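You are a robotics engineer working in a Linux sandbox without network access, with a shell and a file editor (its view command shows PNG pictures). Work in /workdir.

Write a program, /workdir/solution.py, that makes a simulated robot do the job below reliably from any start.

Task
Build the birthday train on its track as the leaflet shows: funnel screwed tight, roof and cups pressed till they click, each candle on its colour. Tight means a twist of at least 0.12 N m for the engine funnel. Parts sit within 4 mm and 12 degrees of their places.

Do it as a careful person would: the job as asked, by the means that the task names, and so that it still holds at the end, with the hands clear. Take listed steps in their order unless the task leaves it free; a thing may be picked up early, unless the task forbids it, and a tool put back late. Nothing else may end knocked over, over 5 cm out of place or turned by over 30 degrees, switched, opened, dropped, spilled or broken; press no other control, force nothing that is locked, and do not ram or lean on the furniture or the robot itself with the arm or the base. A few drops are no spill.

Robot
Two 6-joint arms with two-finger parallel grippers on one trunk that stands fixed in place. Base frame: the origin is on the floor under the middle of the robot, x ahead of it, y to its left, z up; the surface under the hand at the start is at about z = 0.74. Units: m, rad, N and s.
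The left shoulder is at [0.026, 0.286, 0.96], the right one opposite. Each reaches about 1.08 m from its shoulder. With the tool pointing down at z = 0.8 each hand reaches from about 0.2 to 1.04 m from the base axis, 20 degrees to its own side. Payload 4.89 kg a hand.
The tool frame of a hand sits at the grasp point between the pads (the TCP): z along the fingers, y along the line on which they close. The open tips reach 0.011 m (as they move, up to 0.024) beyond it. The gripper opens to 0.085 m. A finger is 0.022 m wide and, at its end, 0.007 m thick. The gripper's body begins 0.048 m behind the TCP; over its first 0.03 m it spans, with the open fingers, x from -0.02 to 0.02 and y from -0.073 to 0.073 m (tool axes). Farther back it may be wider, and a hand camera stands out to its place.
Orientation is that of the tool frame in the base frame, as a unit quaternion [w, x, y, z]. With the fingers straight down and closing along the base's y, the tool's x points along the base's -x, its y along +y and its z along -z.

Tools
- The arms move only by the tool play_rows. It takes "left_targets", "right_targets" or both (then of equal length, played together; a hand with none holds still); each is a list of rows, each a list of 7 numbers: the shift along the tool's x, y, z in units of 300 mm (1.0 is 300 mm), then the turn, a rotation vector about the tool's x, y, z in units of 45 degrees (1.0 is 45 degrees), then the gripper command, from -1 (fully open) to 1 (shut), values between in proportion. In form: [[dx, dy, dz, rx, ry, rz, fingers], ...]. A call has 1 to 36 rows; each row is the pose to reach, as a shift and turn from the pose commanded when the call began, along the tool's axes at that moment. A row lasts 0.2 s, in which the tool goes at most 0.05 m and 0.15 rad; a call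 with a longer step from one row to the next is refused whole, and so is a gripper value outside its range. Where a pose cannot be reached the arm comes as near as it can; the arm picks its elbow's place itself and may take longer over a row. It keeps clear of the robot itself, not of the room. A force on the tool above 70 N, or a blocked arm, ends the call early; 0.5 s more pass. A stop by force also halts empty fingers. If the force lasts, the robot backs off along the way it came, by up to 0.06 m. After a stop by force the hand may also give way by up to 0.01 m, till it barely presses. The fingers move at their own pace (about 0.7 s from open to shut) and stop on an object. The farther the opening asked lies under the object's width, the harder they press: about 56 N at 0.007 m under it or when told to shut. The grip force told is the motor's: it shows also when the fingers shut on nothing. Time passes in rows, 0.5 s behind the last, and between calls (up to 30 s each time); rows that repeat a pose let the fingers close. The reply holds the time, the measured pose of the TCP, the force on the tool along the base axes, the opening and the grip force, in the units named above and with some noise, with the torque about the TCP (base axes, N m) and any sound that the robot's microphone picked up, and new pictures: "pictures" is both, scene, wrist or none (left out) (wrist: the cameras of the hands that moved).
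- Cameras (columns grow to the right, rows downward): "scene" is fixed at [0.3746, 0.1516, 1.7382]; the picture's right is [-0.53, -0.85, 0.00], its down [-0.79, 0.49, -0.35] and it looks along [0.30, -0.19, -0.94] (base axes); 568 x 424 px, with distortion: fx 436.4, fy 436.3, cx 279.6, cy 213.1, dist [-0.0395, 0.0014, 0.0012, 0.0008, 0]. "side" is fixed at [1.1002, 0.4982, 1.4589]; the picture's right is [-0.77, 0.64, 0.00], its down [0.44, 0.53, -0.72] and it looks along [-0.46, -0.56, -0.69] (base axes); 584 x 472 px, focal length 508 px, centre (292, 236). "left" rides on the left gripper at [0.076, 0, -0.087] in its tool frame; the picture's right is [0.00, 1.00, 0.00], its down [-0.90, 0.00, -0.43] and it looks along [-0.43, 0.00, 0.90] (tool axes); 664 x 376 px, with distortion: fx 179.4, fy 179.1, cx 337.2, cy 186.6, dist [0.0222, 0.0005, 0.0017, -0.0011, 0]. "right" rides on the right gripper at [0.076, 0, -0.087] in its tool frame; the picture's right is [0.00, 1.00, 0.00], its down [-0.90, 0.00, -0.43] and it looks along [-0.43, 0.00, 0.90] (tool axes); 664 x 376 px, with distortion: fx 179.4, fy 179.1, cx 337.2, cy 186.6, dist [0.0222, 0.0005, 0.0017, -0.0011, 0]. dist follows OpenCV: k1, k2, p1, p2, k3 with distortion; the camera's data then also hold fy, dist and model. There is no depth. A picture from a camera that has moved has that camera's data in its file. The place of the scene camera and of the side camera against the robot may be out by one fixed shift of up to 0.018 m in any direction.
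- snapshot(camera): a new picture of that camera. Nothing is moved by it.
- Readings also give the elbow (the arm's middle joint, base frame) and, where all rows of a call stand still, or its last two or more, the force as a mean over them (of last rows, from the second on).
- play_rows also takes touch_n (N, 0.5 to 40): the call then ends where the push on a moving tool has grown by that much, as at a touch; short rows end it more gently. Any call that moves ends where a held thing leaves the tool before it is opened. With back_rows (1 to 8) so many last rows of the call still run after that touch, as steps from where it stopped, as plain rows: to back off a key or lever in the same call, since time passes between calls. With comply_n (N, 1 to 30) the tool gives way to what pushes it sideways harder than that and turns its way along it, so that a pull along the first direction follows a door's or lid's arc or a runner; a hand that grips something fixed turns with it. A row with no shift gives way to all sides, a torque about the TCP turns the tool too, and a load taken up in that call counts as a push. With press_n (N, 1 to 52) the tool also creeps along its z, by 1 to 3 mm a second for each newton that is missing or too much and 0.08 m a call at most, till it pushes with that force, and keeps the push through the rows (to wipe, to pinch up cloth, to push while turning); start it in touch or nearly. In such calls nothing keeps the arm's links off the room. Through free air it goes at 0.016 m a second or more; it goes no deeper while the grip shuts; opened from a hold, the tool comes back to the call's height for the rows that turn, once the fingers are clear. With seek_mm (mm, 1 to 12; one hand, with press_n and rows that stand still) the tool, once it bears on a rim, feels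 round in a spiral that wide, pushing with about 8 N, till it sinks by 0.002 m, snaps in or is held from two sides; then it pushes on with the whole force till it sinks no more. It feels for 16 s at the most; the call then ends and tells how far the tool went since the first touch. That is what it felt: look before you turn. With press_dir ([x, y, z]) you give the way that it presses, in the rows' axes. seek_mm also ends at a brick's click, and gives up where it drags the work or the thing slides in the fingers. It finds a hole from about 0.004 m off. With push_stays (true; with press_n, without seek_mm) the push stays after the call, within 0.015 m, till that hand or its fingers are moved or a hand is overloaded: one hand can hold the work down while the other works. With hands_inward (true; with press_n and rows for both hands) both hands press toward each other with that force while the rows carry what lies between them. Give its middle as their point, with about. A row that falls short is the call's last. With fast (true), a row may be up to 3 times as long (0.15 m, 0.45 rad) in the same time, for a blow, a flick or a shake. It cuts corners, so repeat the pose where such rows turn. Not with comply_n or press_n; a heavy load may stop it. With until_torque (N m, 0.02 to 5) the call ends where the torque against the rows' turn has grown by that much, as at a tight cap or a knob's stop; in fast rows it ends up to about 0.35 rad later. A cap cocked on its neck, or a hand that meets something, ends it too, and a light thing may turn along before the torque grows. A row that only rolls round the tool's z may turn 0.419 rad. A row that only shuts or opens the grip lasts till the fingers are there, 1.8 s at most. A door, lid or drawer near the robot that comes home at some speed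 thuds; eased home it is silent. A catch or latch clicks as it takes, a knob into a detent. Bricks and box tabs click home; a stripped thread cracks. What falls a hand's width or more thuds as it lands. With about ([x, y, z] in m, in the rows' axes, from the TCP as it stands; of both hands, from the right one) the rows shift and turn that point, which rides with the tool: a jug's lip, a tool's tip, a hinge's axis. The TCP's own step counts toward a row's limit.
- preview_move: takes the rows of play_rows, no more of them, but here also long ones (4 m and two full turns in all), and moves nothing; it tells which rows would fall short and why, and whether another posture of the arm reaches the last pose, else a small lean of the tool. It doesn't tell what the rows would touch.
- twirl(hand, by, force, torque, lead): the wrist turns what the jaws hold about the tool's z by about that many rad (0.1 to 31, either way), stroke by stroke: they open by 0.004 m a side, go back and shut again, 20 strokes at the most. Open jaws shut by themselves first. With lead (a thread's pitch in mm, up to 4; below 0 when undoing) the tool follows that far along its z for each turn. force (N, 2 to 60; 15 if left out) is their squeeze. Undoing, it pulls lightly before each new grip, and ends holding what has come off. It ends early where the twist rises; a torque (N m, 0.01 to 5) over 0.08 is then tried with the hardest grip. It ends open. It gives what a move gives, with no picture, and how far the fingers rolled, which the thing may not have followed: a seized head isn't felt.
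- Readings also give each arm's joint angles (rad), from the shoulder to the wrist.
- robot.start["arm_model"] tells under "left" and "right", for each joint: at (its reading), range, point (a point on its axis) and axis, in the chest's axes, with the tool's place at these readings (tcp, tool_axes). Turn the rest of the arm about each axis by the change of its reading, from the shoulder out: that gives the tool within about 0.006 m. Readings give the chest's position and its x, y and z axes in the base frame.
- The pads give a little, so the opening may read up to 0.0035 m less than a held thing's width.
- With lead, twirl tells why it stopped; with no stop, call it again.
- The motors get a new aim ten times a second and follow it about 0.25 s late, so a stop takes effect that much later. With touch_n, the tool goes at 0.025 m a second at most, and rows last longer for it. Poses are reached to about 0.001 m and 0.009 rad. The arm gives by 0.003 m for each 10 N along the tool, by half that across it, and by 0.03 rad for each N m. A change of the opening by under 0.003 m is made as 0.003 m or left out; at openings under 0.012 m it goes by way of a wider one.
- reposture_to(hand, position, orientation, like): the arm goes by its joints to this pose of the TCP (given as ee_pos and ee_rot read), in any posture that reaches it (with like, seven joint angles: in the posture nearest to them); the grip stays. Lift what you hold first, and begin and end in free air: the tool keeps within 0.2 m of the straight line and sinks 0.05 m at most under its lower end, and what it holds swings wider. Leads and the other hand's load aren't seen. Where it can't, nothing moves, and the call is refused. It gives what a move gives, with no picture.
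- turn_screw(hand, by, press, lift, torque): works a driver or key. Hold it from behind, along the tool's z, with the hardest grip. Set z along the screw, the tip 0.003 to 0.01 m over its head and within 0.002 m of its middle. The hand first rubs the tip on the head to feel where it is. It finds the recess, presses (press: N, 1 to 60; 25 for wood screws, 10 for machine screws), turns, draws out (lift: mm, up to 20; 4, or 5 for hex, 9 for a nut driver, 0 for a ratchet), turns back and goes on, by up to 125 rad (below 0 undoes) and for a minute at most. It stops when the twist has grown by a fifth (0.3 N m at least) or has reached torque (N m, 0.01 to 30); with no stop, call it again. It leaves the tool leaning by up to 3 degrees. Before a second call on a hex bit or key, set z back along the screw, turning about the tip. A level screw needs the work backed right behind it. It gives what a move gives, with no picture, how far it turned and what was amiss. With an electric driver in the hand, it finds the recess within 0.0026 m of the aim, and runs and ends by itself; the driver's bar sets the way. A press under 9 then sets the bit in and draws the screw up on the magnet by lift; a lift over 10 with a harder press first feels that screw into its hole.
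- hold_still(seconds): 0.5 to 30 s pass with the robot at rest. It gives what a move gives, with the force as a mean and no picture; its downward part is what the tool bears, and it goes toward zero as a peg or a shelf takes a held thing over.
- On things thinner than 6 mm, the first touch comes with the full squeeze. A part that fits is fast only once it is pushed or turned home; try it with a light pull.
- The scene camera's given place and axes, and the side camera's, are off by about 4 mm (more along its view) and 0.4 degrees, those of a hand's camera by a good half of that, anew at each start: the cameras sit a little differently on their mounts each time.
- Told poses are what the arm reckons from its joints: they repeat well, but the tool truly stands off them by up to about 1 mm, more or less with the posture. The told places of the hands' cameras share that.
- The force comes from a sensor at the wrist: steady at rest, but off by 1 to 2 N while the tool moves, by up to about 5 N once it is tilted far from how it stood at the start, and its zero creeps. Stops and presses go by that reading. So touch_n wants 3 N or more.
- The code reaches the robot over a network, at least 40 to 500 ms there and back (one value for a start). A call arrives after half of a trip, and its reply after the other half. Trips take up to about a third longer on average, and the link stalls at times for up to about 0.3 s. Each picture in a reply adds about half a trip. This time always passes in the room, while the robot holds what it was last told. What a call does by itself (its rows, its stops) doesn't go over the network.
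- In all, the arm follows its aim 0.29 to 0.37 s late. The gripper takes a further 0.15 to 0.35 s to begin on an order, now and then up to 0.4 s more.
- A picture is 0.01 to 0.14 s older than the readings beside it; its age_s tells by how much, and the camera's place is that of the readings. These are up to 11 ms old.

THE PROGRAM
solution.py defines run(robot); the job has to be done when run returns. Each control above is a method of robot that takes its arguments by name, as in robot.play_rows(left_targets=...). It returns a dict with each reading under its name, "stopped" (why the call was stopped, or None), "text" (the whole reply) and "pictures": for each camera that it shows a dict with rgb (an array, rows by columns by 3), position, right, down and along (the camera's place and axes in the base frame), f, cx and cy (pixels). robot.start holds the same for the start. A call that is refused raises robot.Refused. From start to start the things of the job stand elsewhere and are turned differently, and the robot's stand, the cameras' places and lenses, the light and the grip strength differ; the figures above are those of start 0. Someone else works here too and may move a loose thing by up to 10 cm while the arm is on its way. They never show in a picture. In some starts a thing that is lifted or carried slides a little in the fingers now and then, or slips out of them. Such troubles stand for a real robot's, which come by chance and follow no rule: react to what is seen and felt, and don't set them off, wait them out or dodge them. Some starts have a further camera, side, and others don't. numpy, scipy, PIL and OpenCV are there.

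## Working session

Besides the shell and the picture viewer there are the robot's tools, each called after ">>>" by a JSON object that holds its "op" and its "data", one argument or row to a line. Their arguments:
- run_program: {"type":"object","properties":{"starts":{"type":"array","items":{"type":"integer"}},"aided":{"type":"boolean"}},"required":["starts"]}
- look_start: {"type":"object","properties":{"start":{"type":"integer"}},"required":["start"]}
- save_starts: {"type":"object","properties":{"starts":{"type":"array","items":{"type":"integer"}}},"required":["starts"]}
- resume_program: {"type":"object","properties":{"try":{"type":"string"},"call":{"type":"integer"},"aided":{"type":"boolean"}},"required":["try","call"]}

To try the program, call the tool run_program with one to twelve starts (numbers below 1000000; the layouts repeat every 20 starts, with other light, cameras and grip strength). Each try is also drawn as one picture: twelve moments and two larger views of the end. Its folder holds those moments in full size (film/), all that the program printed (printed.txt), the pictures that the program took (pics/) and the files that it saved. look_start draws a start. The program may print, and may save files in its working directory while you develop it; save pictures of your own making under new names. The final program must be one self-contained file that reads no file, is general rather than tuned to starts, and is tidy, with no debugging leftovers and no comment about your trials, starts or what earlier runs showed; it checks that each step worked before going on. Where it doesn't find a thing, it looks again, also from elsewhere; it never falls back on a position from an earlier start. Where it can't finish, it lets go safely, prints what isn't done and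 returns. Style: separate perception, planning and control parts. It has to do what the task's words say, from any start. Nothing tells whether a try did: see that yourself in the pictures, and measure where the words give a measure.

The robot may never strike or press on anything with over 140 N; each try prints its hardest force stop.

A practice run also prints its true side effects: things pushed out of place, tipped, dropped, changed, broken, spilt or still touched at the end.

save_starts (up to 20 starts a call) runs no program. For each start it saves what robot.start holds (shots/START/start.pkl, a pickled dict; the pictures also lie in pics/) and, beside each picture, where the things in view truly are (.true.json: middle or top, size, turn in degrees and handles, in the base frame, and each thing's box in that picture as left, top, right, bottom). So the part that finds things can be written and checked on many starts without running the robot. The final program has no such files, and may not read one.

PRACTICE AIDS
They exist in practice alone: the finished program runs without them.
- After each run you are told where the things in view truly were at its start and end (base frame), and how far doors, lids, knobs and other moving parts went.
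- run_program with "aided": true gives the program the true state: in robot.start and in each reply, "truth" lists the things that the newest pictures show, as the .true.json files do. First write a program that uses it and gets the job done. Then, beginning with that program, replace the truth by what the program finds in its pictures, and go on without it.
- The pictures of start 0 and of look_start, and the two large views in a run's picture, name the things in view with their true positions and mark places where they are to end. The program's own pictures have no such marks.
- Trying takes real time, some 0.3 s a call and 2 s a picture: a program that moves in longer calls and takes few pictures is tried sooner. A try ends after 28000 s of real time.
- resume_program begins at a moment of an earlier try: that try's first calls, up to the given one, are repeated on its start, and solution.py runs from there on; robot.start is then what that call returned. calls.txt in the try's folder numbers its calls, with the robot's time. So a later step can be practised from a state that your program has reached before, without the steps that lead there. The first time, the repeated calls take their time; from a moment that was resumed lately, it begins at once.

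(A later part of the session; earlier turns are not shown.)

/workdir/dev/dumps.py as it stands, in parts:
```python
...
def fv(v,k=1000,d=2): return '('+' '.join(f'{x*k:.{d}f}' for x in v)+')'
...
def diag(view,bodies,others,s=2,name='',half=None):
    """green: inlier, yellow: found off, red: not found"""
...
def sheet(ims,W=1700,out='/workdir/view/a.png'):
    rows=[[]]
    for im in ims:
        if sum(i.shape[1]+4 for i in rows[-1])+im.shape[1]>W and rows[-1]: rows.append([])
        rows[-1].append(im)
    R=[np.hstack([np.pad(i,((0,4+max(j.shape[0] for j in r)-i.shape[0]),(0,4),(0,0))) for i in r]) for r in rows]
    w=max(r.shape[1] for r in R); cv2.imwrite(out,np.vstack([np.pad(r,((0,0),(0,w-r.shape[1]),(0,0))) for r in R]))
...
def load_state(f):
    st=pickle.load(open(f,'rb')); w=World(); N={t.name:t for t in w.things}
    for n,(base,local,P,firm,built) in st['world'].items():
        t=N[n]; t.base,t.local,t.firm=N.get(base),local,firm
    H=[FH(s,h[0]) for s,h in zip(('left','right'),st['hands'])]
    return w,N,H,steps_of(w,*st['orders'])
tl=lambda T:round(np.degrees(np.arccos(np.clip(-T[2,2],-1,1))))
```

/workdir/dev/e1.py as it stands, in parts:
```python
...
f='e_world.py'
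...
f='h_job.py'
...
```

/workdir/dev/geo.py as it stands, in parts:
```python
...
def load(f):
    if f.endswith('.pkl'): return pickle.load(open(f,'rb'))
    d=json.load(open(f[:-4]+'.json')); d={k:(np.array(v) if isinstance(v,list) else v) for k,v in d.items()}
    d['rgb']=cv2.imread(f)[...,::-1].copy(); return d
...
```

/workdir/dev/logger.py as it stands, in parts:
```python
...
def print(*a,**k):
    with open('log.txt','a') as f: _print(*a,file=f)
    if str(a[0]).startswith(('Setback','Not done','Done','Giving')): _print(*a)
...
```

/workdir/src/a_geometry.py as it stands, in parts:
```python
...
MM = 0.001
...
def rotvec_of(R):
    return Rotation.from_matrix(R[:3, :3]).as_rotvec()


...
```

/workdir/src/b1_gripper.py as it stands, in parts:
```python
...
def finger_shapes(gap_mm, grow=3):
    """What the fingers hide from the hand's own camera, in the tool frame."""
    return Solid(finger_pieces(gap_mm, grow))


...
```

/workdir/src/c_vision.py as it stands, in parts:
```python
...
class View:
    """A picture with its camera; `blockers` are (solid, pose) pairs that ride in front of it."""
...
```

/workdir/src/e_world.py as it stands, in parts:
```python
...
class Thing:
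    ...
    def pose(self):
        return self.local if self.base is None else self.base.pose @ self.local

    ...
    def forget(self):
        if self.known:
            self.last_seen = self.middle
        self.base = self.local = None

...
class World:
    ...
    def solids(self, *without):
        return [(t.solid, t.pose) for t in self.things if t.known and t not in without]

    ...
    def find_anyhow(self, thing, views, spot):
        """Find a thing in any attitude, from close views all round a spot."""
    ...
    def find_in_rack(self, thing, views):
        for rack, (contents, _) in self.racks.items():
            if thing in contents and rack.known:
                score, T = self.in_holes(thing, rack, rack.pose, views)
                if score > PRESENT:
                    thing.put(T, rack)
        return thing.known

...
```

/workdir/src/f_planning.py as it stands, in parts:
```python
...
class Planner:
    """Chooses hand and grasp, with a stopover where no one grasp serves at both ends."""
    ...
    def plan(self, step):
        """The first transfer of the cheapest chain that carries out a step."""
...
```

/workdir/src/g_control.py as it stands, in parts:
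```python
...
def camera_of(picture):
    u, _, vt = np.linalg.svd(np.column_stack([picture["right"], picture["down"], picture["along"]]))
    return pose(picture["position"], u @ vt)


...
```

```bash
cd /workdir; for f in runs/019*/log.txt runs/02[0-2]*/log.txt; do awk -v f=$(basename $(dirname $f)) '/^-- /{p=($2=="number")} p&&/^  grip/{g=$2" "$3" t"$5} p&&/inhand/{h=$2" "$3" "$4" "$5" "$6} p&&/felt/&&!d{d=$2" "$3" "$4} /placed number/{print f,g,"| inhand",h,"| first",d,"|",$3,$4,$5,$6,$7,$8; d=""}' $f; done
```

```text
019_start18 right y t10 | inhand *m0.78(0.14 -0.10 -0.14)(-0.00 0.21 -0.03) | first (0.13 -0.49 12.10)(0.07 | m0.96 (1.08 -1.01 0.69)(-0.82 -0.76 -1.99)
019_start20 left y t30 | inhand *m0.68(-0.22 -0.01 -0.24)(-0.00 -0.08 -0.01) | first (0.01 0.28 12.09)(-0.08 | m0.91 (-0.18 0.57 0.28)(1.48 -0.32 0.04)
019_start21 left y t10 | inhand *m0.84(-0.06 0.08 -0.03)(-0.02 0.05 0.05) | first (0.51 0.38 12.85)(0.05 | m0.71 (0.32 -0.35 0.35)(-0.20 -0.48 0.31)
019_start22 right y t0 | inhand *m0.88(-0.14 0.37 -0.07)(-0.31 -0.07 0.02) | first (-0.13 -0.09 0.31)(-0.19 | m0.84 (1.33 -0.48 -0.20)(0.15 -1.39 1.65)
019_start23 left y t20 | inhand *m0.44(0.07 -0.06 0.06)(0.03 -0.06 -0.01) | first (0.22 -0.30 0.53)(-0.12 | m0.81 (0.04 0.44 0.29)(1.20 0.03 -0.85)
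019_start24 left y t20 | inhand m0.54(0.01 -0.01 -0.01)(0.01 -0.09 -0.00) | first (-0.07 0.07 5.17)(0.25 | m0.11 REFUTED (-0.13 -0.09 0.06)(0.02 0.04
019_start24 left y t20 | inhand m0.54(0.01 -0.01 -0.01)(0.01 -0.09 -0.00) | first  | m0.03 REFUTED (0.22 1.27 0.18)(0.14 0.33
019_start24 left y t20 | inhand m0.54(0.01 -0.01 -0.01)(0.01 -0.09 -0.00) | first  | m0.03 REFUTED (0.17 1.24 0.19)(0.04 0.34
019_start24 left y t20 | inhand m0.54(0.01 -0.01 -0.01)(0.01 -0.09 -0.00) | first  | m0.04 REFUTED (0.13 1.37 0.20)(0.13 0.33
019_start24 left y t20 | inhand m0.54(0.01 -0.01 -0.01)(0.01 -0.09 -0.00) | first  | m0.02 REFUTED (0.06 0.79 0.12)(0.09 0.22
019_start24 left y t20 | inhand m0.54(0.01 -0.01 -0.01)(0.01 -0.09 -0.00) | first  | m0.03 REFUTED (-0.11 1.23 0.21)(-0.04 0.29
019_start25 left y t0 | inhand *m0.90(0.15 -0.02 -0.04)(0.01 0.23 -0.00) | first (-0.11 0.00 12.30)(-0.11 | m0.93 (0.92 0.76 -0.11)(0.69 -0.70 -1.39)
019_start25 right y t1 | inhand *m0.85(0.15 0.14 0.17)(-0.07 -0.09 0.05) | first (0.45 -0.15 12.79)(0.33 | m0.83 (0.18 0.19 0.09)(0.48 -0.50 0.15)
019_start26 left y t40 | inhand *m0.50(0.03 -0.01 -0.04)(-0.00 -0.00 -0.00) | first (0.16 0.79 14.68)(-0.01 | m0.90 (-0.73 -0.15 0.35)(0.01 0.18 -0.54)
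019_start26 right x t20 | inhand *m0.63(-0.56 0.02 -0.30)(0.20 0.16 0.02) | first (0.11 0.03 -0.85)(0.21 | m0.85 (0.10 0.21 -1.42)(-0.23 -0.23 -0.48)
019_start27 left y t30 | inhand *m0.61(-0.04 -0.01 -0.05)(-0.00 -0.07 -0.00) | first (-0.22 -0.13 0.80)(-0.10 | m0.84 (0.23 -0.50 0.48)(0.44 0.21 -0.14)
019_start28 left y t20 | inhand *m0.15(0.08 -0.01 0.06)(0.01 -0.07 -0.00) | first (-0.13 -0.11 19.09)(0.02 | m0.87 (0.43 -0.49 0.00)(0.42 0.51 0.06)
021_start29 left y t30 | inhand *m0.71(0.09 -0.02 -0.02)(-0.01 -0.09 -0.02) | first (-0.28 -0.03 -0.13)(0.00 | m0.78 (-0.16 -0.76 0.25)(0.50 0.18 -0.26)
021_start30 left y t0 | inhand *m0.82(0.35 0.04 0.21)(-0.01 0.18 0.02) | first (0.56 0.08 0.30)(0.04 | m0.80 (0.12 0.23 -0.20)(1.14 -0.33 -0.39)
021_start32 right y t0 | inhand *m0.83(0.10 0.30 0.04)(-0.20 0.02 0.08) | first (0.25 0.48 -0.47)(-0.03 | m0.92 (0.50 -0.14 -0.19)(1.78 -0.83 -0.21)
021_start32 right y t0 | inhand *m0.83(0.10 0.30 0.04)(-0.20 0.02 0.08) | first  | m0.73 (-0.49 -0.29 -0.68)(0.33 -0.30 0.15)
021_start33 left y t0 | inhand *m0.78(0.06 0.05 0.01)(0.05 -0.00 0.01) | first (-0.15 -0.03 0.27)(-0.09 | m0.96 (0.04 0.06 0.38)(1.33 -0.56 0.93)
021_start34 left y t50 | inhand *m0.44(0.00 -0.01 -0.04)(-0.01 -0.08 -0.01) | first (-0.57 -0.18 12.99)(0.37 | m0.92 (-0.19 -0.22 0.29)(1.21 -0.18 0.07)
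021_start34 right x t10 | inhand *m0.64(-0.20 0.16 -0.07)(-0.07 -0.07 0.06) | first (0.52 0.56 12.72)(-0.16 | m0.84 (-0.35 0.07 -0.61)(-0.29 -0.22 -0.73)
021_start35 right y t0 | inhand *m0.82(-0.43 0.06 -0.31)(-0.06 -0.09 0.01) | first (-0.09 -0.09 -0.86)(-0.02 | m0.90 (0.89 0.10 0.01)(0.80 -0.47 -0.54)
021_start36 left y t10 | inhand *m0.79(0.16 0.06 0.17)(-0.03 0.19 0.02) | first (0.42 0.43 -1.19)(-0.22 | m0.58 (0.21 -0.59 0.17)(-0.05 -0.26 -0.46)
021_start37 left y t10 | inhand *m0.63(0.18 0.13 0.14)(-0.12 0.09 -0.02) | first (-0.26 -0.10 0.23)(0.04 | m0.65 (0.27 -0.74 0.26)(-0.20 -0.44 1.54)
021_start38 right y t10 | inhand *m0.77(-0.11 -0.31 -0.13)(0.06 0.04 -0.21) | first (-0.17 0.14 -0.52)(-0.12 | m0.96 (0.49 0.65 0.32)(0.72 -1.34 -0.56)
021_start39 left y t20 | inhand *m0.39(-0.06 -0.04 -0.05)(0.02 0.06 -0.01) | first (-0.17 -0.21 -0.52)(0.11 | m0.88 (0.16 0.49 -0.02)(1.06 0.17 -0.54)
021_start44 left y t20 | inhand *m0.44(0.02 0.04 0.00)(-0.02 -0.10 0.01) | first (0.46 -0.22 0.54)(0.01 | m0.86 (0.22 0.32 0.18)(1.55 0.67 -1.50)
022_start31 left y t40 | inhand *m0.49(-0.06 -0.02 -0.16)(-0.03 -0.08 -0.02) | first (-0.11 -0.55 -0.33)(0.18 | m0.88 (-0.10 0.31 0.34)(1.22 -0.65 0.83)
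022_start40 left y t30 | inhand *m0.54(-0.01 -0.02 -0.03)(-0.02 -0.03 -0.02) | first (0.40 0.10 0.48)(0.16 | m0.79 (-0.09 -0.09 0.43)(-0.03 -0.31 -0.36)
022_start41 left y t10 | inhand *m0.76(0.08 -0.03 0.06)(0.04 0.11 0.00) | first (0.43 0.22 12.90)(-0.20 | m0.79 (0.28 0.62 0.30)(0.84 -0.36 -1.68)
022_start42 right y t0 | inhand *m0.77(-0.24 -0.07 -0.23)(0.10 0.03 -0.04) | first (0.73 0.14 11.42)(-0.13 | m0.95 (-0.37 -0.91 0.15)(-1.24 -1.05 -0.19)
022_start43 left y t20 | inhand *m0.52(0.15 0.04 0.12)(-0.03 -0.06 0.00) | first (-0.23 -0.06 12.80)(-0.02 | m0.83 (-0.03 0.17 0.16)(1.24 0.42 -0.02)
022_start45 left y t0 | inhand *m0.89(0.19 -0.20 0.08)(0.20 0.17 -0.02) | first (0.37 -0.82 0.51)(0.17 | m0.88 (1.11 0.33 -0.23)(1.31 -0.77 1.38)
022_start45 right y t1 | inhand *m0.78(-0.12 -0.05 -0.12)(0.04 0.04 -0.00) | first (-0.17 -0.22 -0.96)(0.15 | m0.93 (0.79 -0.05 0.14)(0.53 -0.62 -0.84)
022_start47 left y t30 | inhand *m0.61(-0.18 -0.00 -0.21)(-0.00 -0.11 -0.00) | first (0.67 -0.02 -0.25)(0.01 | m0.87 (-0.12 0.87 0.37)(1.24 -0.45 -0.16)
022_start48 left y t20 | inhand *m0.58(0.02 -0.02 -0.00)(0.01 0.10 -0.01) | first (-0.22 -0.42 12.51)(0.02 | m0.83 (-0.10 -0.23 0.25)(0.79 0.13 0.30)
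022_start49 left y t30 | inhand *m0.63(-0.06 -0.00 -0.10)(0.00 -0.16 -0.00) | first (-0.48 0.04 -0.28)(0.26 | m0.90 (-0.12 -0.64 0.04)(0.28 -0.01 -0.02)
022_start50 left y t0 | inhand *m0.74(0.18 0.03 0.08)(0.03 0.05 0.06) | first (0.32 -0.22 -0.08)(-0.09 | m0.94 (1.14 -0.46 -0.22)(0.43 -1.00 0.56)
022_start50 left y t0 | inhand *m0.74(0.18 0.03 0.08)(0.03 0.05 0.06) | first  | m0.64 (1.53 -0.15 -1.28)(0.54 -0.07 0.37)
022_start51 left y t40 | inhand *m0.53(0.23 -0.03 0.20)(-0.03 0.15 -0.03) | first (0.15 -0.22 -0.12)(0.01 | m0.86 (0.07 -0.07 0.23)(0.46 -0.46 -0.81)
```

```bash
cd /workdir; ls runs/022_start46/pics | grep png | awk -F_ '$1>=340 && $1<380' | tr '\n' ' '; python - <<'E'
import cv2,numpy as np,glob
exec(open('dev/dumps.py').read())
fs=[f for f in sorted(glob.glob('runs/022_start46/pics/*left.png')) if 355<=int(f.split('/')[-1][:3])<=366]
ims=[cv2.resize(cv2.imread(f)[60:320,180:500],None,fx=1.7,fy=1.7,interpolation=cv2.INTER_CUBIC) for f in fs]
sheet(ims,1700)
E
```

```text
343_right.png 344_right.png 345_right.png 350_right.png 351_right.png 356_right.png 359_left.png 360_left.png 365_left.png 366_left.png 377_left.png 378_left.png 
```

View /workdir/view/a.png

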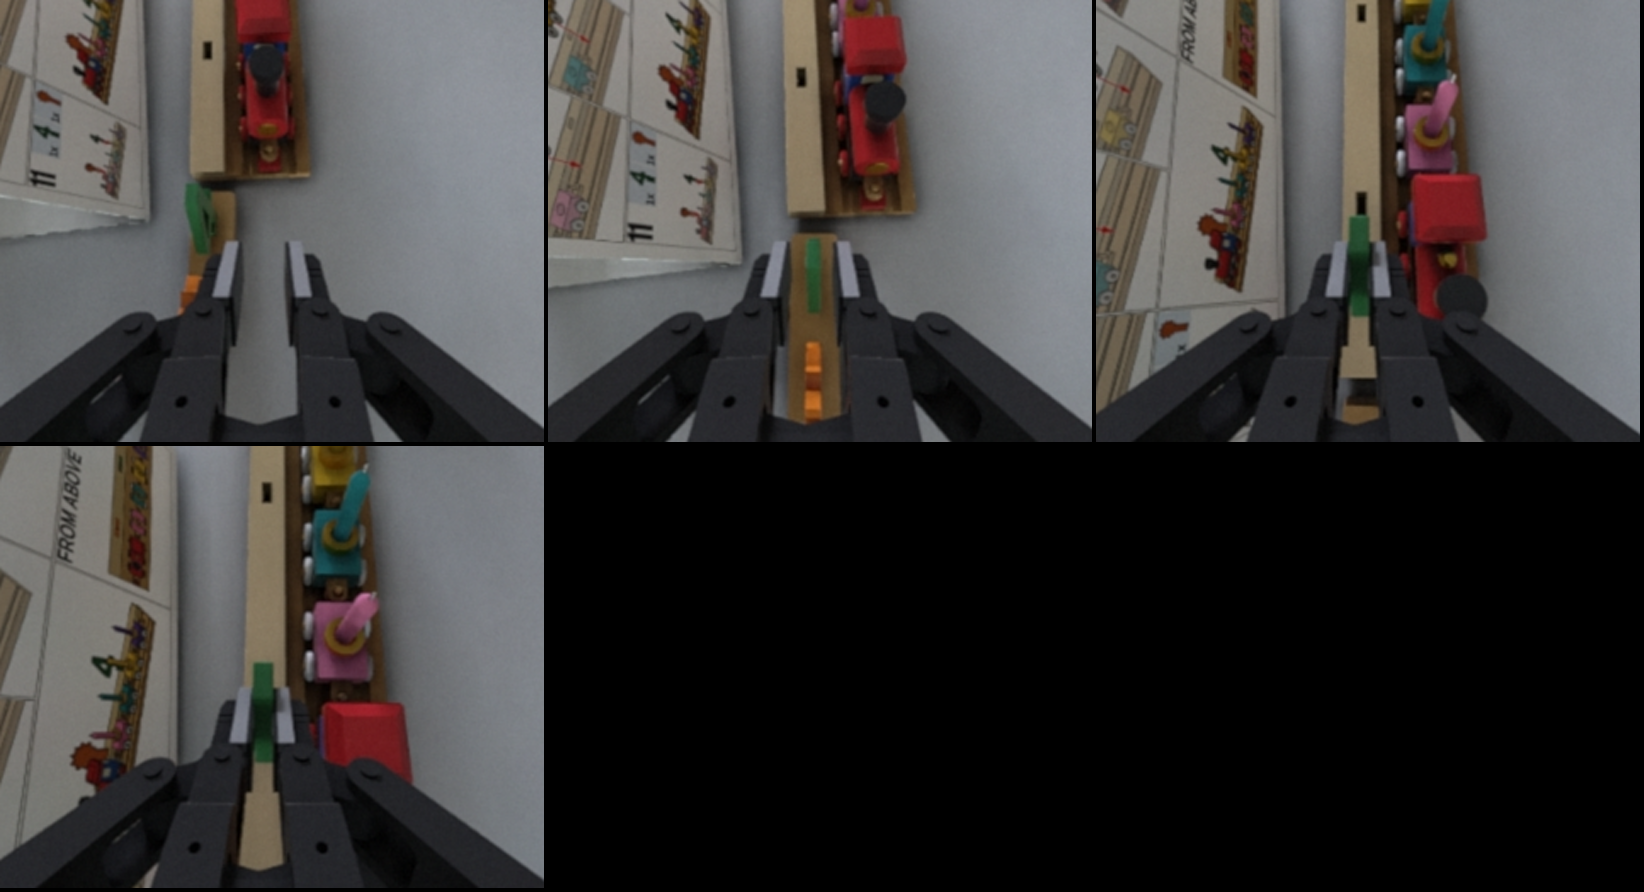

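```bash
cd /workdir; ls runs/022_start46/pics | grep png | awk -F_ '$1>=377 && $1<425' | tr '\n' ' '; python - <<'E'
import cv2,numpy as np,glob
exec(open('dev/dumps.py').read())
fs=[f for f in sorted(glob.glob('runs/022_start46/pics/*left.png')) if 396<=int(f.split('/')[-1][:3])<=416][:9]
ims=[cv2.resize(cv2.imread(f)[0:260,180:500],None,fx=1.7,fy=1.7,interpolation=cv2.INTER_CUBIC) for f in fs]
print(fs)
sheet(ims,1700)
E
```

```text
377_left.png 378_left.png 388_left.png 389_left.png 405_left.png 406_left.png 407_left.png 408_left.png 410_left.png 412_left.png 413_left.png 414_left.png 415_left.png 416_left.png 417_left.png 418_left.png 419_left.png 420_left.png 421_left.png 422_left.png 423_left.png 424_left.png ['runs/022_start46/pics/405_left.png', 'runs/022_start46/pics/406_left.png', 'runs/022_start46/pics/407_left.png', 'runs/022_start46/pics/408_left.png', 'runs/022_start46/pics/410_left.png', 'runs/022_start46/pics/412_left.png', 'runs/022_start46/pics/413_left.png', 'runs/022_start46/pics/414_left.png', 'runs/022_start46/pics/415_left.png']
```

View /workdir/view/a.png

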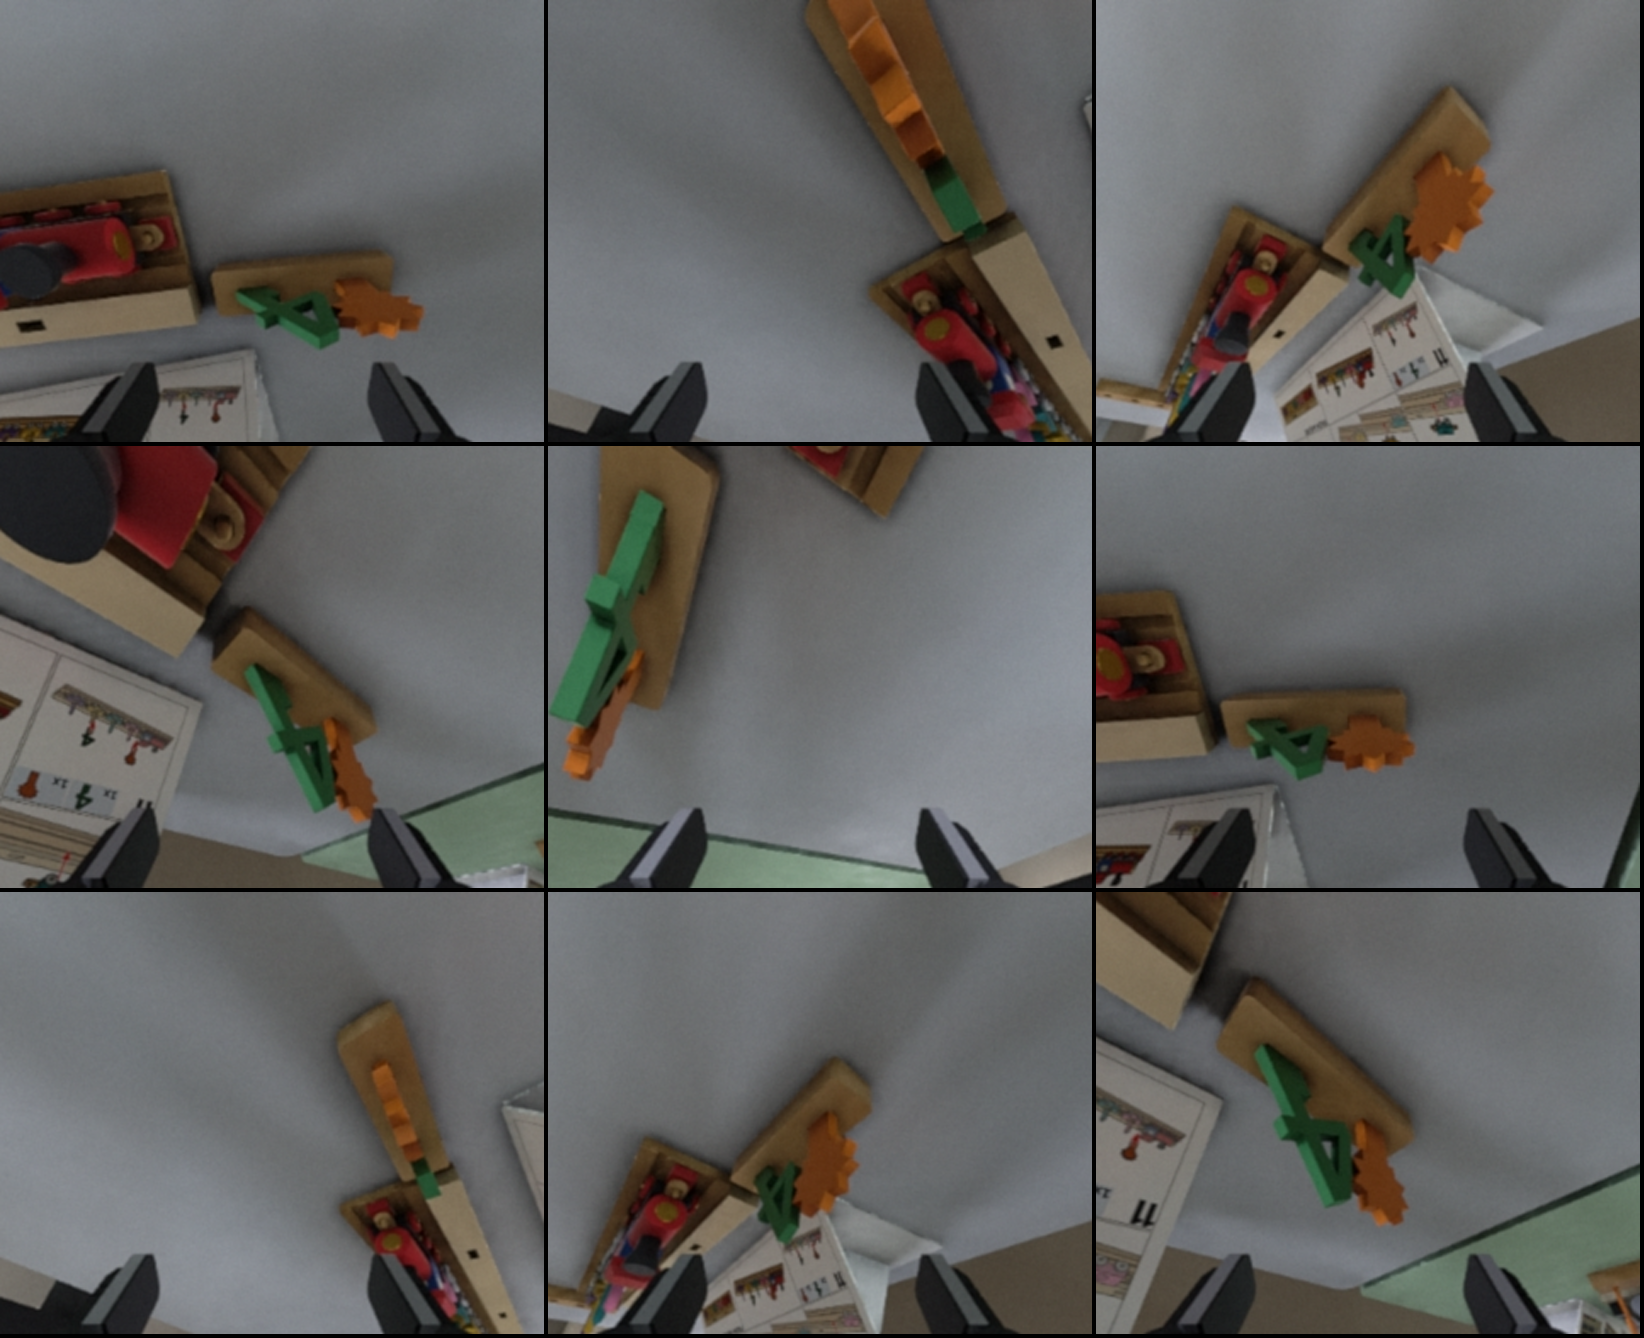

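```bash
cd /workdir; cat src/d_fitting.py; ls runs/022_start46/*.pkl | tail -8; cat runs/022_start46/pics/412_left.json; ls dev
```

```text
def edge_equations(view, edges, T, about, span):
    """How far the found edges lie off the model's, with the rates for the thing and for the camera."""
    found, weight = find_edges(view, edges, T, span)
    points = apply(T, edges.points)
    pixels = view.project(points[:, None] + np.vstack([np.zeros(3), 0.01 * MM * np.eye(3)]))
    miss = ((found - pixels[:, 0]) * edges.across).sum(1)
    rate = ((pixels[:, 1:] - pixels[:, :1]) * edges.across[:, None]).sum(2) / (0.01 * MM)
    by_thing = np.hstack([rate, np.cross(points - about, rate)])
    by_camera = -np.hstack([rate, np.cross(points - view.camera[:3, 3], rate)]) @ np.kron(np.eye(2), view.camera[:3, :3])
    return miss, weight / (1 + (4 * miss / span) ** 2) ** 2, by_thing, by_camera


@dataclass
class Body:
    """Solids that move as one, each with its pose in the body, and how well the pose is known."""
    members: list
    pose: np.ndarray
    spread: np.ndarray
    axes: np.ndarray = field(default_factory=lambda: np.eye(3))
    focus: np.ndarray = None
    confirmed: np.ndarray = None
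    expected: np.ndarray = None

    @property
    def match(self):
        """The share of its outline that the views confirm."""
        return self.confirmed.sum() / (self.expected.sum() + 5)

    @property
    def is_refuted(self):
        """Whether any view speaks against it; what a view hardly shows is not refuted."""
        return (self.confirmed < 0.33 * (self.expected - 25)).any()

    def placed(self):
        return [(solid, self.pose @ T) for solid, T in self.members]


def spread(shift_mm, height_mm, tilt_deg, yaw_deg):
    return np.array([shift_mm * MM] * 2 + [height_mm * MM] + [tilt_deg * DEG] * 2 + [yaw_deg * DEG])


def fit_bodies(views, bodies, others, spans=(6, 4, 3, 2.5), camera_spread=None):
    """Move the bodies until their edges meet those in the views; may also find the camera's error."""
    priors = [np.kron(np.eye(2), b.axes) @ np.diag(b.spread ** -2.0) @ np.kron(np.eye(2), b.axes.T) for b in bodies]
    priors.append(np.diag((np.full(6, 1e-9) if camera_spread is None else camera_spread) ** -2.0))
    prior, state = block_diag(*priors), np.zeros(6 * len(priors))
    first_poses, first_cameras = [b.pose for b in bodies], [v.camera for v in views]
    pivots = [apply(b.pose, b.members[0][0].centre) if b.focus is None else b.focus for b in bodies]
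    for span in spans:
        sightings = list(body_edges(views, bodies, others))
        for _ in range(2):
            normal, slope = prior.copy(), -prior @ state
            hits = np.zeros((len(bodies), len(views), 2))
            for b, v, T, edges in sightings:
                miss, weight, by_thing, by_camera = edge_equations(views[v], edges, bodies[b].pose @ T, pivots[b], span)
                index = np.r_[6 * b:6 * b + 6, -6:0]
                rates = np.hstack([by_thing, by_camera])
                normal[np.ix_(index, index)] += rates.T @ (rates * weight[:, None]) / EDGE_NOISE ** 2
                slope[index] += rates.T @ (weight * miss) / EDGE_NOISE ** 2
                outline = edges.sides[:, 0] != edges.sides[:, 1]
                tolerance = np.maximum(0.9, 0.6 * MM * np.linalg.norm(by_thing[:, :3], axis=1))
                hits[b, v] += (outline & (weight > 0.03) & (np.abs(miss) < tolerance)).sum(), outline.sum()
            state = state + np.linalg.solve(normal, slope)
            for b, body in enumerate(bodies):
                body.pose = nudged(first_poses[b], state[6 * b:6 * b + 6], pivots[b])
                body.confirmed, body.expected = hits[b].T
            error = pose(state[-6:-3], turn(state[-3:]))
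            for view, camera in zip(views, first_cameras):
                view.camera = camera @ error
    return error


def best_fit(views, guesses, others):
    """Fit several guesses at one body, each by itself; returns the one that matches best."""
    for body in guesses:
        fit_bodies(views, [body], others)
    return max(guesses, key=lambda body: body.match)


def body_edges(views, bodies, others):
    placed = [member for body in bodies for member in body.placed()]
    count = itertools.count()
    for b, body in enumerate(bodies):
        for solid, T in body.members:
            k = next(count)
            for v, view in enumerate(views):
                edges = visible_edges(view, solid, body.pose @ T, placed[:k] + placed[k + 1:] + list(others), body.focus)
                if len(edges.points) > 3:
                    yield b, v, T, edges


class Pattern:
    """Points that views show of a solid, and points just round it, to be scored at nearby poses.

    With `alone`, points count only where no other thing could account for the colour.
    """

    def __init__(self, views, solid, T, others=(), cells=26, alone=False):
        self.pose, self.centre = T, apply(T, solid.centre)
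        self.groups, self.visible, self.area = [], 0.0, 0.0
        for view in views:
            self.add(view, solid, list(others) + view.blockers, cells, alone)
        self.visible /= len(views)

    def add(self, view, solid, others, cells, alone):
        corners = view.project(apply(self.pose, solid.vertices))
        low, high = corners.min(0), corners.max(0)
        if (high < 0).any() or (low > view.size).any() or (high - low > 2 * view.size.max()).any():
            return
        step = max(np.sqrt(np.prod(high - low)) / cells, 0.9)
        rim = max(2, round(2.5 / step))
        grid = np.stack(np.meshgrid(*(np.arange(a - rim * step, b + (rim + 1) * step, step) for a, b in zip(low, high))), -1)
        pixels = grid.reshape(-1, 2)
        rays = view.rays(pixels)
        depth, material, _ = view.cast(solid, self.pose, rays)
        inside = np.isfinite(depth)
        if not inside.any():
            return
        other_depth, other_material = view.first_hit(others, rays)
        shown = inside & view.contains(pixels) & (np.isinf(other_depth) if alone else other_depth > depth - 2 * MM)
        self.visible += shown.sum() / inside.sum()
        self.area += shown.sum() * step ** 2
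        gap, nearest = distance_transform_edt(~inside.reshape(grid.shape[:2]), return_indices=True)
        nearest, gap = np.ravel_multi_index(nearest, grid.shape[:2]).ravel(), gap.ravel()
        plain = np.isinf(other_depth) if alone else (other_material != material[nearest]) & (other_depth > depth[nearest])
        around = (gap > 1.2 / step) & (gap <= rim) & plain & view.contains(pixels) & shown[nearest]
        points = view.camera[:3, 3] + rays * depth[nearest, None]
        for name in np.unique(material[shown]):
            self.groups.append((view, name, points[shown & (material == name)],
                                points[around & (material[nearest] == name) & (name not in PALE)]))

    def scores(self, moves):
        """The score, up to 1, after each of some (shift, turn) moves."""
        total, weights, spill, around = np.zeros(len(moves)), 1e-9, np.zeros(len(moves)), 5
        turns = Rotation.from_rotvec(moves[:, 3:]).as_matrix()
        for view, name, inner, outer in self.groups:
            points = (np.vstack([inner, outer]) - self.centre) @ turns.transpose(0, 2, 1) + self.centre + moves[:, None, :3]
            fits = view.sample(view.colour_map(name), view.project(points))
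            weight = len(inner) ** 0.5 * (0.4 if name in PALE else 1)
            total, weights = total + weight * fits[:, :len(inner)].mean(1), weights + weight
            spill, around = spill + fits[:, len(inner):].sum(1), around + len(outer)
        return total / weights - 0.7 * spill / around

    def score(self):
        return self.scores(np.zeros((1, 6)))[0]

    def climb(self, steps, rounds):
        """The best (score, pose) found by trying sums of the given steps, ever finer."""
        signs = np.array(list(itertools.product((0, -1, 1), repeat=len(steps))))
        trials = signs[np.count_nonzero(signs, 1) <= (3 if len(steps) == 3 else 2)] @ steps
        move, best = np.zeros(6), 0.0
        for _ in range(rounds):
            scores = self.scores(move + trials)
            k = scores.argmax()
            move, best = move + trials[k], scores[k]
            if k == 0:
                trials = trials / 2
        return best, nudged(self.pose, move, self.centre)


def sliding_steps(shift, angle):
    return np.array([[shift, 0, 0, 0, 0, 0], [0, shift, 0, 0, 0, 0], [0, 0, 0, 0, 0, angle]])


def best_match(solid, guesses, others):
    """The best (score, pose) of a solid on the table, from rough (view, pose) guesses."""
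    steps = sliding_steps(min(solid.radius / 4, 0.02), 8 * DEG)
    found = [(0.0, T, view) for view, T in guesses]
    for keep, rounds, scale, cells in ((len(found), 3, 1, 18), (10, 8, 0.6, 26), (4, 8, 0.25, 34)):
        free = ((Pattern([view], solid, T, others, cells, alone=True), view) for _, T, view in found
                if rounds == 3 or not touches(solid, raised(T, 1 * MM), others, -5 * MM))
        found = [(*p.climb(scale * steps, rounds), view) for p, view in itertools.islice(free, keep) if p.visible > 0.5]
        found.sort(key=lambda match: -match[0])
    return found[0][:2] if found else (0.0, None)


def blobs(view, kind, others):
    """Spots on the table where an unexplained patch of a kind's colour is about as large as it."""
    mask = (view.colour_map(kind.colour) > 0.45).astype(np.uint8)
    mask = cv2.morphologyEx(mask, cv2.MORPH_CLOSE, np.ones((3, 3), np.uint8))
    rows, columns = np.nonzero(mask[::2, ::2])
    if not len(rows):
        return []
    pixels = 2 * np.column_stack([columns, rows])
    level = TABLE_Z + (kind.solid.high - kind.solid.low).min() / 2
    free = on_table(view.on_level(pixels, level))
    if free.any():
        free[free] = np.isinf(view.first_hit(list(others) + view.blockers, view.rays(pixels[free]))[0])
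    mask = np.zeros_like(mask[::2, ::2])
    mask[rows[free], columns[free]] = 1
    _, _, stats, centres = cv2.connectedComponentsWithStats(mask)
    spots = []
    for area, centre in zip(4 * stats[1:, cv2.CC_STAT_AREA], 2 * centres[1:]):
        spot = view.on_level(centre[None], level)[0]
        sight = spot - view.camera[:3, 3]
        scale = view.focal[0] / (sight @ view.camera[:3, 2])
        if 0.08 < area / (np.median(kind.solid.high - kind.solid.low) * 2 * kind.solid.radius * scale ** 2) < 3:
            spots.append(spot)
    return spots


def on_table(points):
    return ((points[..., :2] > TABLE_AREA[0]) & (points[..., :2] < TABLE_AREA[1])).all(-1)


def poses_at(kind, rest, spot):
    """A kind in one of its resting poses with its middle over a spot, at all headings."""
    turns = kind.turns if abs(rest[2, 2]) > 0.99 else 1
    for yaw in np.arange(0, 360 / turns, 22.5) * DEG:
        T = pose((0, 0, TABLE_Z), turn_z(yaw)) @ rest
        yield shifted(T, (spot - apply(T, kind.solid.centre)) * (1, 1, 0))


def stray_colour(view, colour, others):
    """At half size: a colour where no known solid accounts for it, where the view can tell, and its depths."""
    shown = view.colour_map(colour)[::2, ::2]
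    pixels = 2 * np.indices(shown.shape)[::-1].reshape(2, -1).T
    depth, material = (a.reshape(shown.shape) for a in view.first_hit(others + view.blockers, view.rays(pixels)))
    explained = np.zeros_like(shown)
    for name in set(np.unique(material)) - {""}:
        near = cv2.dilate((material == name).astype(np.float32), np.ones((5, 5)))
        anything = name in (colour, "paper") or (colour == "black" and name in (HOLE, "groove"))
        explained = np.maximum(explained, near * (1 if anything else view.colour_map(name)[::2, ::2]))
    return np.dstack([shown * (1 - explained), 1 - shown * explained, np.minimum(depth, 9)]).astype(np.float32)


def stray_spots(views, kind, others, middle, reach, cell):
    """Points within reach of a middle where views agree on stray colour of a kind, the clearest first."""
    axes = [np.arange(c - reach, c + reach, cell) for c in middle[:2]] + [TABLE_Z + np.arange(cell / 2, 0.09, cell)]
    points = np.stack(np.meshgrid(*axes, indexing="ij"), -1)
    votes, voters = np.zeros((2, *points.shape[:3]))
    for view in views:
        pixels = view.project(points)
        stray, sure, depth = np.moveaxis(view.sample(stray_colour(view, kind.colour, others), pixels / 2), -1, 0)
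        sight = points - view.camera[:3, 3]
        in_sight = view.contains(pixels) & (depth > np.linalg.norm(sight, axis=-1) - cell) & (sight[..., 2] < 0)
        votes, voters = votes + in_sight * stray, voters + in_sight * sure
    away = np.linalg.norm(points[..., :2] - middle[:2], axis=-1) / reach
    filled = (votes / (voters + 0.5)) ** 3 * on_table(points) * np.exp((TABLE_Z - points[..., 2]) / 0.08 - away ** 2)
    spots = []
    while len(spots) < 4 and (density := gaussian_filter(filled, 6 * MM / cell)).max() > 0.015:
        peak = points.reshape(-1, 3)[density.argmax()]
        near = np.linalg.norm(points - peak, axis=-1) < 1.3 * kind.solid.radius + cell
        spots.append(np.average(points[near], 0, filled[near] + 1e-9))
        log("spot", spots[-1], density.max())
        filled[np.linalg.norm(points - spots[-1], axis=-1) < 1.3 * kind.solid.radius + cell] = filled[near] = 0
    return spots


def attitudes(kind):
    """Rotations that cover all the ways in which a kind can lie."""
    count = 120 if kind.turns == ROUND else 36
    height, around = np.linspace(1, -1, count), np.arange(count) * np.pi * (3 - 5 ** 0.5)
    axes = np.column_stack([np.sqrt(1 - height ** 2) * np.cos(around), np.sqrt(1 - height ** 2) * np.sin(around), height])
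    return [turn_onto(UP, axis) @ turn_z(spin * DEG) for axis in axes for spin in np.arange(0, 360 / kind.turns, 30)]


def distinct(kind, matches):
    """The (score, pose) matches, best first, without those that are much like a better one."""
    kept = []
    for score, T in sorted(matches, key=lambda match: -match[0]):
        twins = (T @ np.array(kind.symmetries))[:, :3, :3]
        if all((twins * other[:3, :3]).sum((1, 2)).max() < 1 + 2 * np.cos(20 * DEG) for _, other in kept):
            kept.append((score, T))
    return kept


def likely_poses(kind, views, others, spot):
    """The best few poses, in any attitude, of a kind whose colour shows round a spot."""
    others = [(solid, T) for solid, T in others if solid.is_near(apply(inverse(T), spot[None]), kind.solid.radius + 0.06)]
    steps = np.diag(np.repeat([4 * MM, 9 * DEG], 3))
    found = [(0.0, pose(spot - R @ kind.heart, R)) for R in attitudes(kind)]
    for keep, rounds, scale, cells in ((len(found), 0, 1, 12), (80, 4, 1, 14), (24, 6, 0.7, 20), (10, 8, 0.4, 28)):
        above = (raised(T, max(TABLE_Z - lowest(kind.solid, T), 0)) for _, T in found[:keep])
        patterns = [p for p in (Pattern(views, kind.solid, T, others, cells) for T in above) if p.visible > 0.3]
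        found = distinct(kind, [p.climb(scale * steps, rounds) if rounds else (p.score(), p.pose) for p in patterns])
    return [T for _, T in found]
runs/022_start46/state28.pkl
runs/022_start46/state288.pkl
runs/022_start46/state301.pkl
runs/022_start46/state314.pkl
runs/022_start46/state42.pkl
runs/022_start46/state56.pkl
runs/022_start46/state70.pkl
runs/022_start46/state98.pkl
{"position": [0.8658, 0.2272, 0.9727], "right": [0.074, 0.9972, 0.0066], "down": [0.8986, -0.0696, 0.4331], "along": [0.4324, -0.0261, -0.9013], "f": 179.4, "cx": 337.2, "cy": 186.6, "fy": 179.1, "dist": [0.0222, 0.0005, 0.0017, -0.0011, 0], "model": "radial", "age_s": 0.047}base0.py
build.py
bundle.py
drops.py
dumps.py
e1.py
e2.py
e3.py
e4.py
e5.py
ed.py
fit1.pkl
fit1.py
fit2.pkl
fit2.py
fit3.py
fit4.py
geo.py
l1.py
lib.py
lib2.py
logger.py
mont.py
pshapes.py
q1.py
q2.py
q3.py
q4.py
q5.py
q6.py
q7.py
resume.py
seq.py
show.py
slid.py
st.py
stat.py
t1.py
t2.py
t3.py
t4.py
t5.py
truth.py
up.py
verbose.py
world0.pkl
world1.pkl
world2.pkl
world3.pkl
world4.pkl
world5.pkl
world6.pkl
world7.pkl
world8.pkl
world9.pkl
```

```bash
cd /workdir; export OMP_NUM_THREADS=1; cat >> dev/dumps.py <<'E'
def pic_view(run,n,side,statefile,gap=.085):
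    import json
    st=pickle.load(open(statefile,'rb')); _,mount,told,_,_=st['hands'][side=='right']
    p=json.load(open(f'{run}/pics/{n:03d}_{side}.json')); p['rgb']=cv2.imread(f'{run}/pics/{n:03d}_{side}.png')[...,::-1].copy()
    C=camera_of(p); R=C[:3,:3]@told.T; tool=pose(C[:3,3]-R@np.array([.076,0,-.087]),R)
    return View(p,tool@mount,[(finger_shapes(round(gap/MM)),tool)])
E
cat > dev/q8.py <<'E'
exec(open('/workdir/dev/dumps.py').read())
import time
run='/workdir/runs/022_start46'; sf=run+'/state314.pkl'
w,N,H,steps=load_state(sf)
views=[pic_view(run,n,'left',sf) for n in (412,413,414,415,416)]
t=N['number']; print(fv(t.pose[:3,3]),fv(rotvec_of(t.pose),57.3)); t.forget()
spot=np.array([.942,.183,.787])
print('rack',w.find_in_rack(t,views),fv(t.pose[:3,3]),fv(rotvec_of(t.pose),57.3)); t.forget()
def log(what,*a):
    if what=='anyhow':
        global B; B=a[2][np.argmax(a[3])]; print(np.round(a[3],2))
t0=time.time(); print(w.find_anyhow(t,views,spot),time.time()-t0); print(fv(t.pose[:3,3]),np.round(t.pose[:3,:3],2),B.match)
sheet([diag(v,[B],w.solids(t),s=7) for v in views])
tr=Planner(w,H).plan(steps[-2]); print(tr.cost,tr.hand.side,tr.grasp.grip,tl(tr.pick.tool))
E
python dev/q8.py
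```

```text
(930.59 152.82 745.07) (0.00 -0.00 -92.45)
rack True (932.97 223.60 745.23) (0.00 -0.00 87.62)
[1.36 0.92 0.76 0.44 0.6  0.58 0.54]
True 11.5877525806427
(931.06 149.60 759.13) [[ 0.01  1.    0.03]
 [-0.84 -0.01  0.54]
 [ 0.54 -0.03  0.84]] 0.668041237113402
58.04818548613086 right Grip(point=(2, 0, 74), axis='y', width=8, depth=8, penalty=0.0) 43
```

View /workdir/view/a.png

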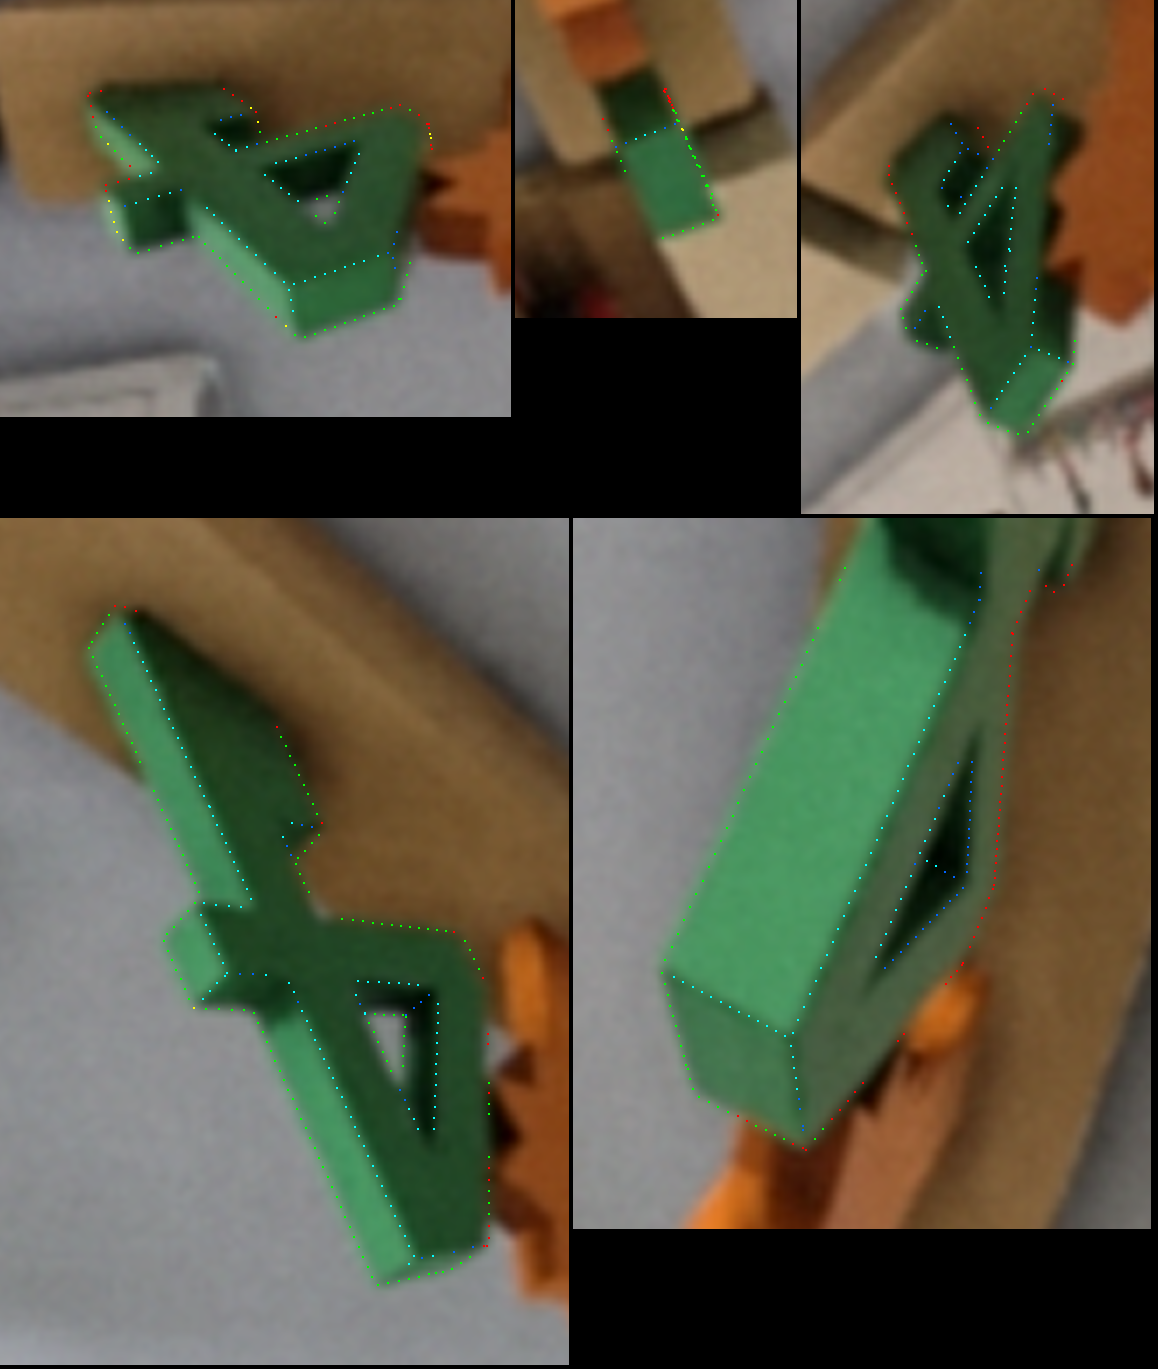

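```bash
cd /workdir; cp -r src old/v21; cat dev/ed.py; cat dev/resume.py; cat dev/build.py; cat dev/drops.py
```

```text
def sub(f,a,b,n=1):
    f='/workdir/src/'+f if '/' not in f else f
    s=open(f).read(); assert s.count(a)>=1,(f,a); open(f,'w').write(s.replace(a,b) if n==0 else s.replace(a,b,n))
def between(f,a,b,new):
    f='/workdir/src/'+f if '/' not in f else f
    s=open(f).read(); i=s.index(a); j=s.index(b,i) if b else len(s); open(f,'w').write(s[:i]+new+s[j:])
def _bi3(b,robot):
    st=pickle.load(open(STATE,'rb')); CALLS[0]=int(STATE.split('state')[-1][:-4]); LAST['b']=b
    b.link,b.world=Link(robot),World(); b.crew=Crew.__new__(Crew); b.crew.world=b.world; b.crew.hands=[]
    for side,(arm,mount,told,home,gap) in zip(('left','right'),st['hands']):
        h=Hand.__new__(Hand); h.link,h.side,h.mount,h.told_mount,h.home,h.asked_gap,h.load=b.link,side,mount,told,home,gap,None
        h.arm=Arm.__new__(Arm); h.arm.__dict__.update(arm); b.crew.hands.append(h)
    b.scout=Scout(b.crew,b.world); b.planner=Planner(b.world,b.crew.hands); N={t.name:t for t in b.world.things}; built={}
    for n,(base,local,_,firm,bt) in st['world'].items():
        t=N[n]; t.base,t.local,t.firm=N.get(base),local,firm; built[n]=bt
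    steps=steps_of(b.world,*st['orders'])
    for s,d in zip(steps,st.get('done') or [built[s.part.name] for s in steps]): s.done=s.seated=bool(d)
    b.steps,b.taken_from=[],None; b.prepare=lambda:steps
Builder.__init__=_bi3
import glob,sys,re
src=[open(f).read() for f in sorted(glob.glob('/workdir/src/*.py'))]
s=''.join(src)
if 'final' in sys.argv:
    s=''.join(l for l in s.splitlines(True) if not re.match(r'\s*log\(',l))
else:
    s+='\n\n'+open('/workdir/dev/logger.py').read()
    for f in sys.argv[1:]: s+='\n\n'+open(f).read()
open('/workdir/solution.py','w').write(s); compile(s,'solution.py','exec'); print(len(s.splitlines()),'lines')
# practice only: let parts fall on the way, to exercise the recovery
_rng=np.random.default_rng(); _dropped=set(); _deliver=Builder.deliver
def _deliver2(s,tr):
    step,hand=tr.step,tr.hand; part=step.part
    if part.name.split()[-1] in DROP or part.name in DROP:
      if part not in _dropped and step.base and _rng.random()<PDROP:
        _dropped.add(part); goal=raised(tr.place.tool,tr.place.lift)
        cs=hand.arm.route(hand.pose,goal,hand.spread,s.crew.obstacles(hand),hand.load); path=[]; last=hand.pose
        for c in cs: path+=hand.arm.between(last,c,.01); last=c
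        T=path[int(len(path)*_rng.uniform(*WHERE))]
        for k in range(40):
            d=unit(T[:3,2]+_rng.normal(0,TILT,3)*(1,1,0)); U=hand.arm.tool_pose(T[:3,3]+(0,0,.002*k),d,hand.arm.slack_and_roll(T)[1])
            if d[2]<-.5 and s.crew.is_clear(hand,U): T=U; break
        s.crew.bring(hand,T); print('DROP',part.name,_f(part.middle,1,3),'up %.2f'%part.pose[2,2])
        part.put(part.pose); hand.load=None; hand.set_gap(min(hand.gap+.02,.085))
        raise Setback(f'practice drop of the {part.name}')
    return _deliver(s,tr)
Builder.deliver=_deliver2
_co=Builder.carry_out
def _wt(s):
    for step in s.steps:
        log("begin", s)
        if not step.done:
            try: persist(functools.partial(s.carry_out, step), functools.partial(s.recover, step))
            except Setback:
                print('Giving up on',step.part.name); s.let_go()
                if step.part.kind.coupling or step.part.kind is CUP: raise
    raise Setback('end of practice')
Builder.work_through=_wt
ATTEMPTS=4
```

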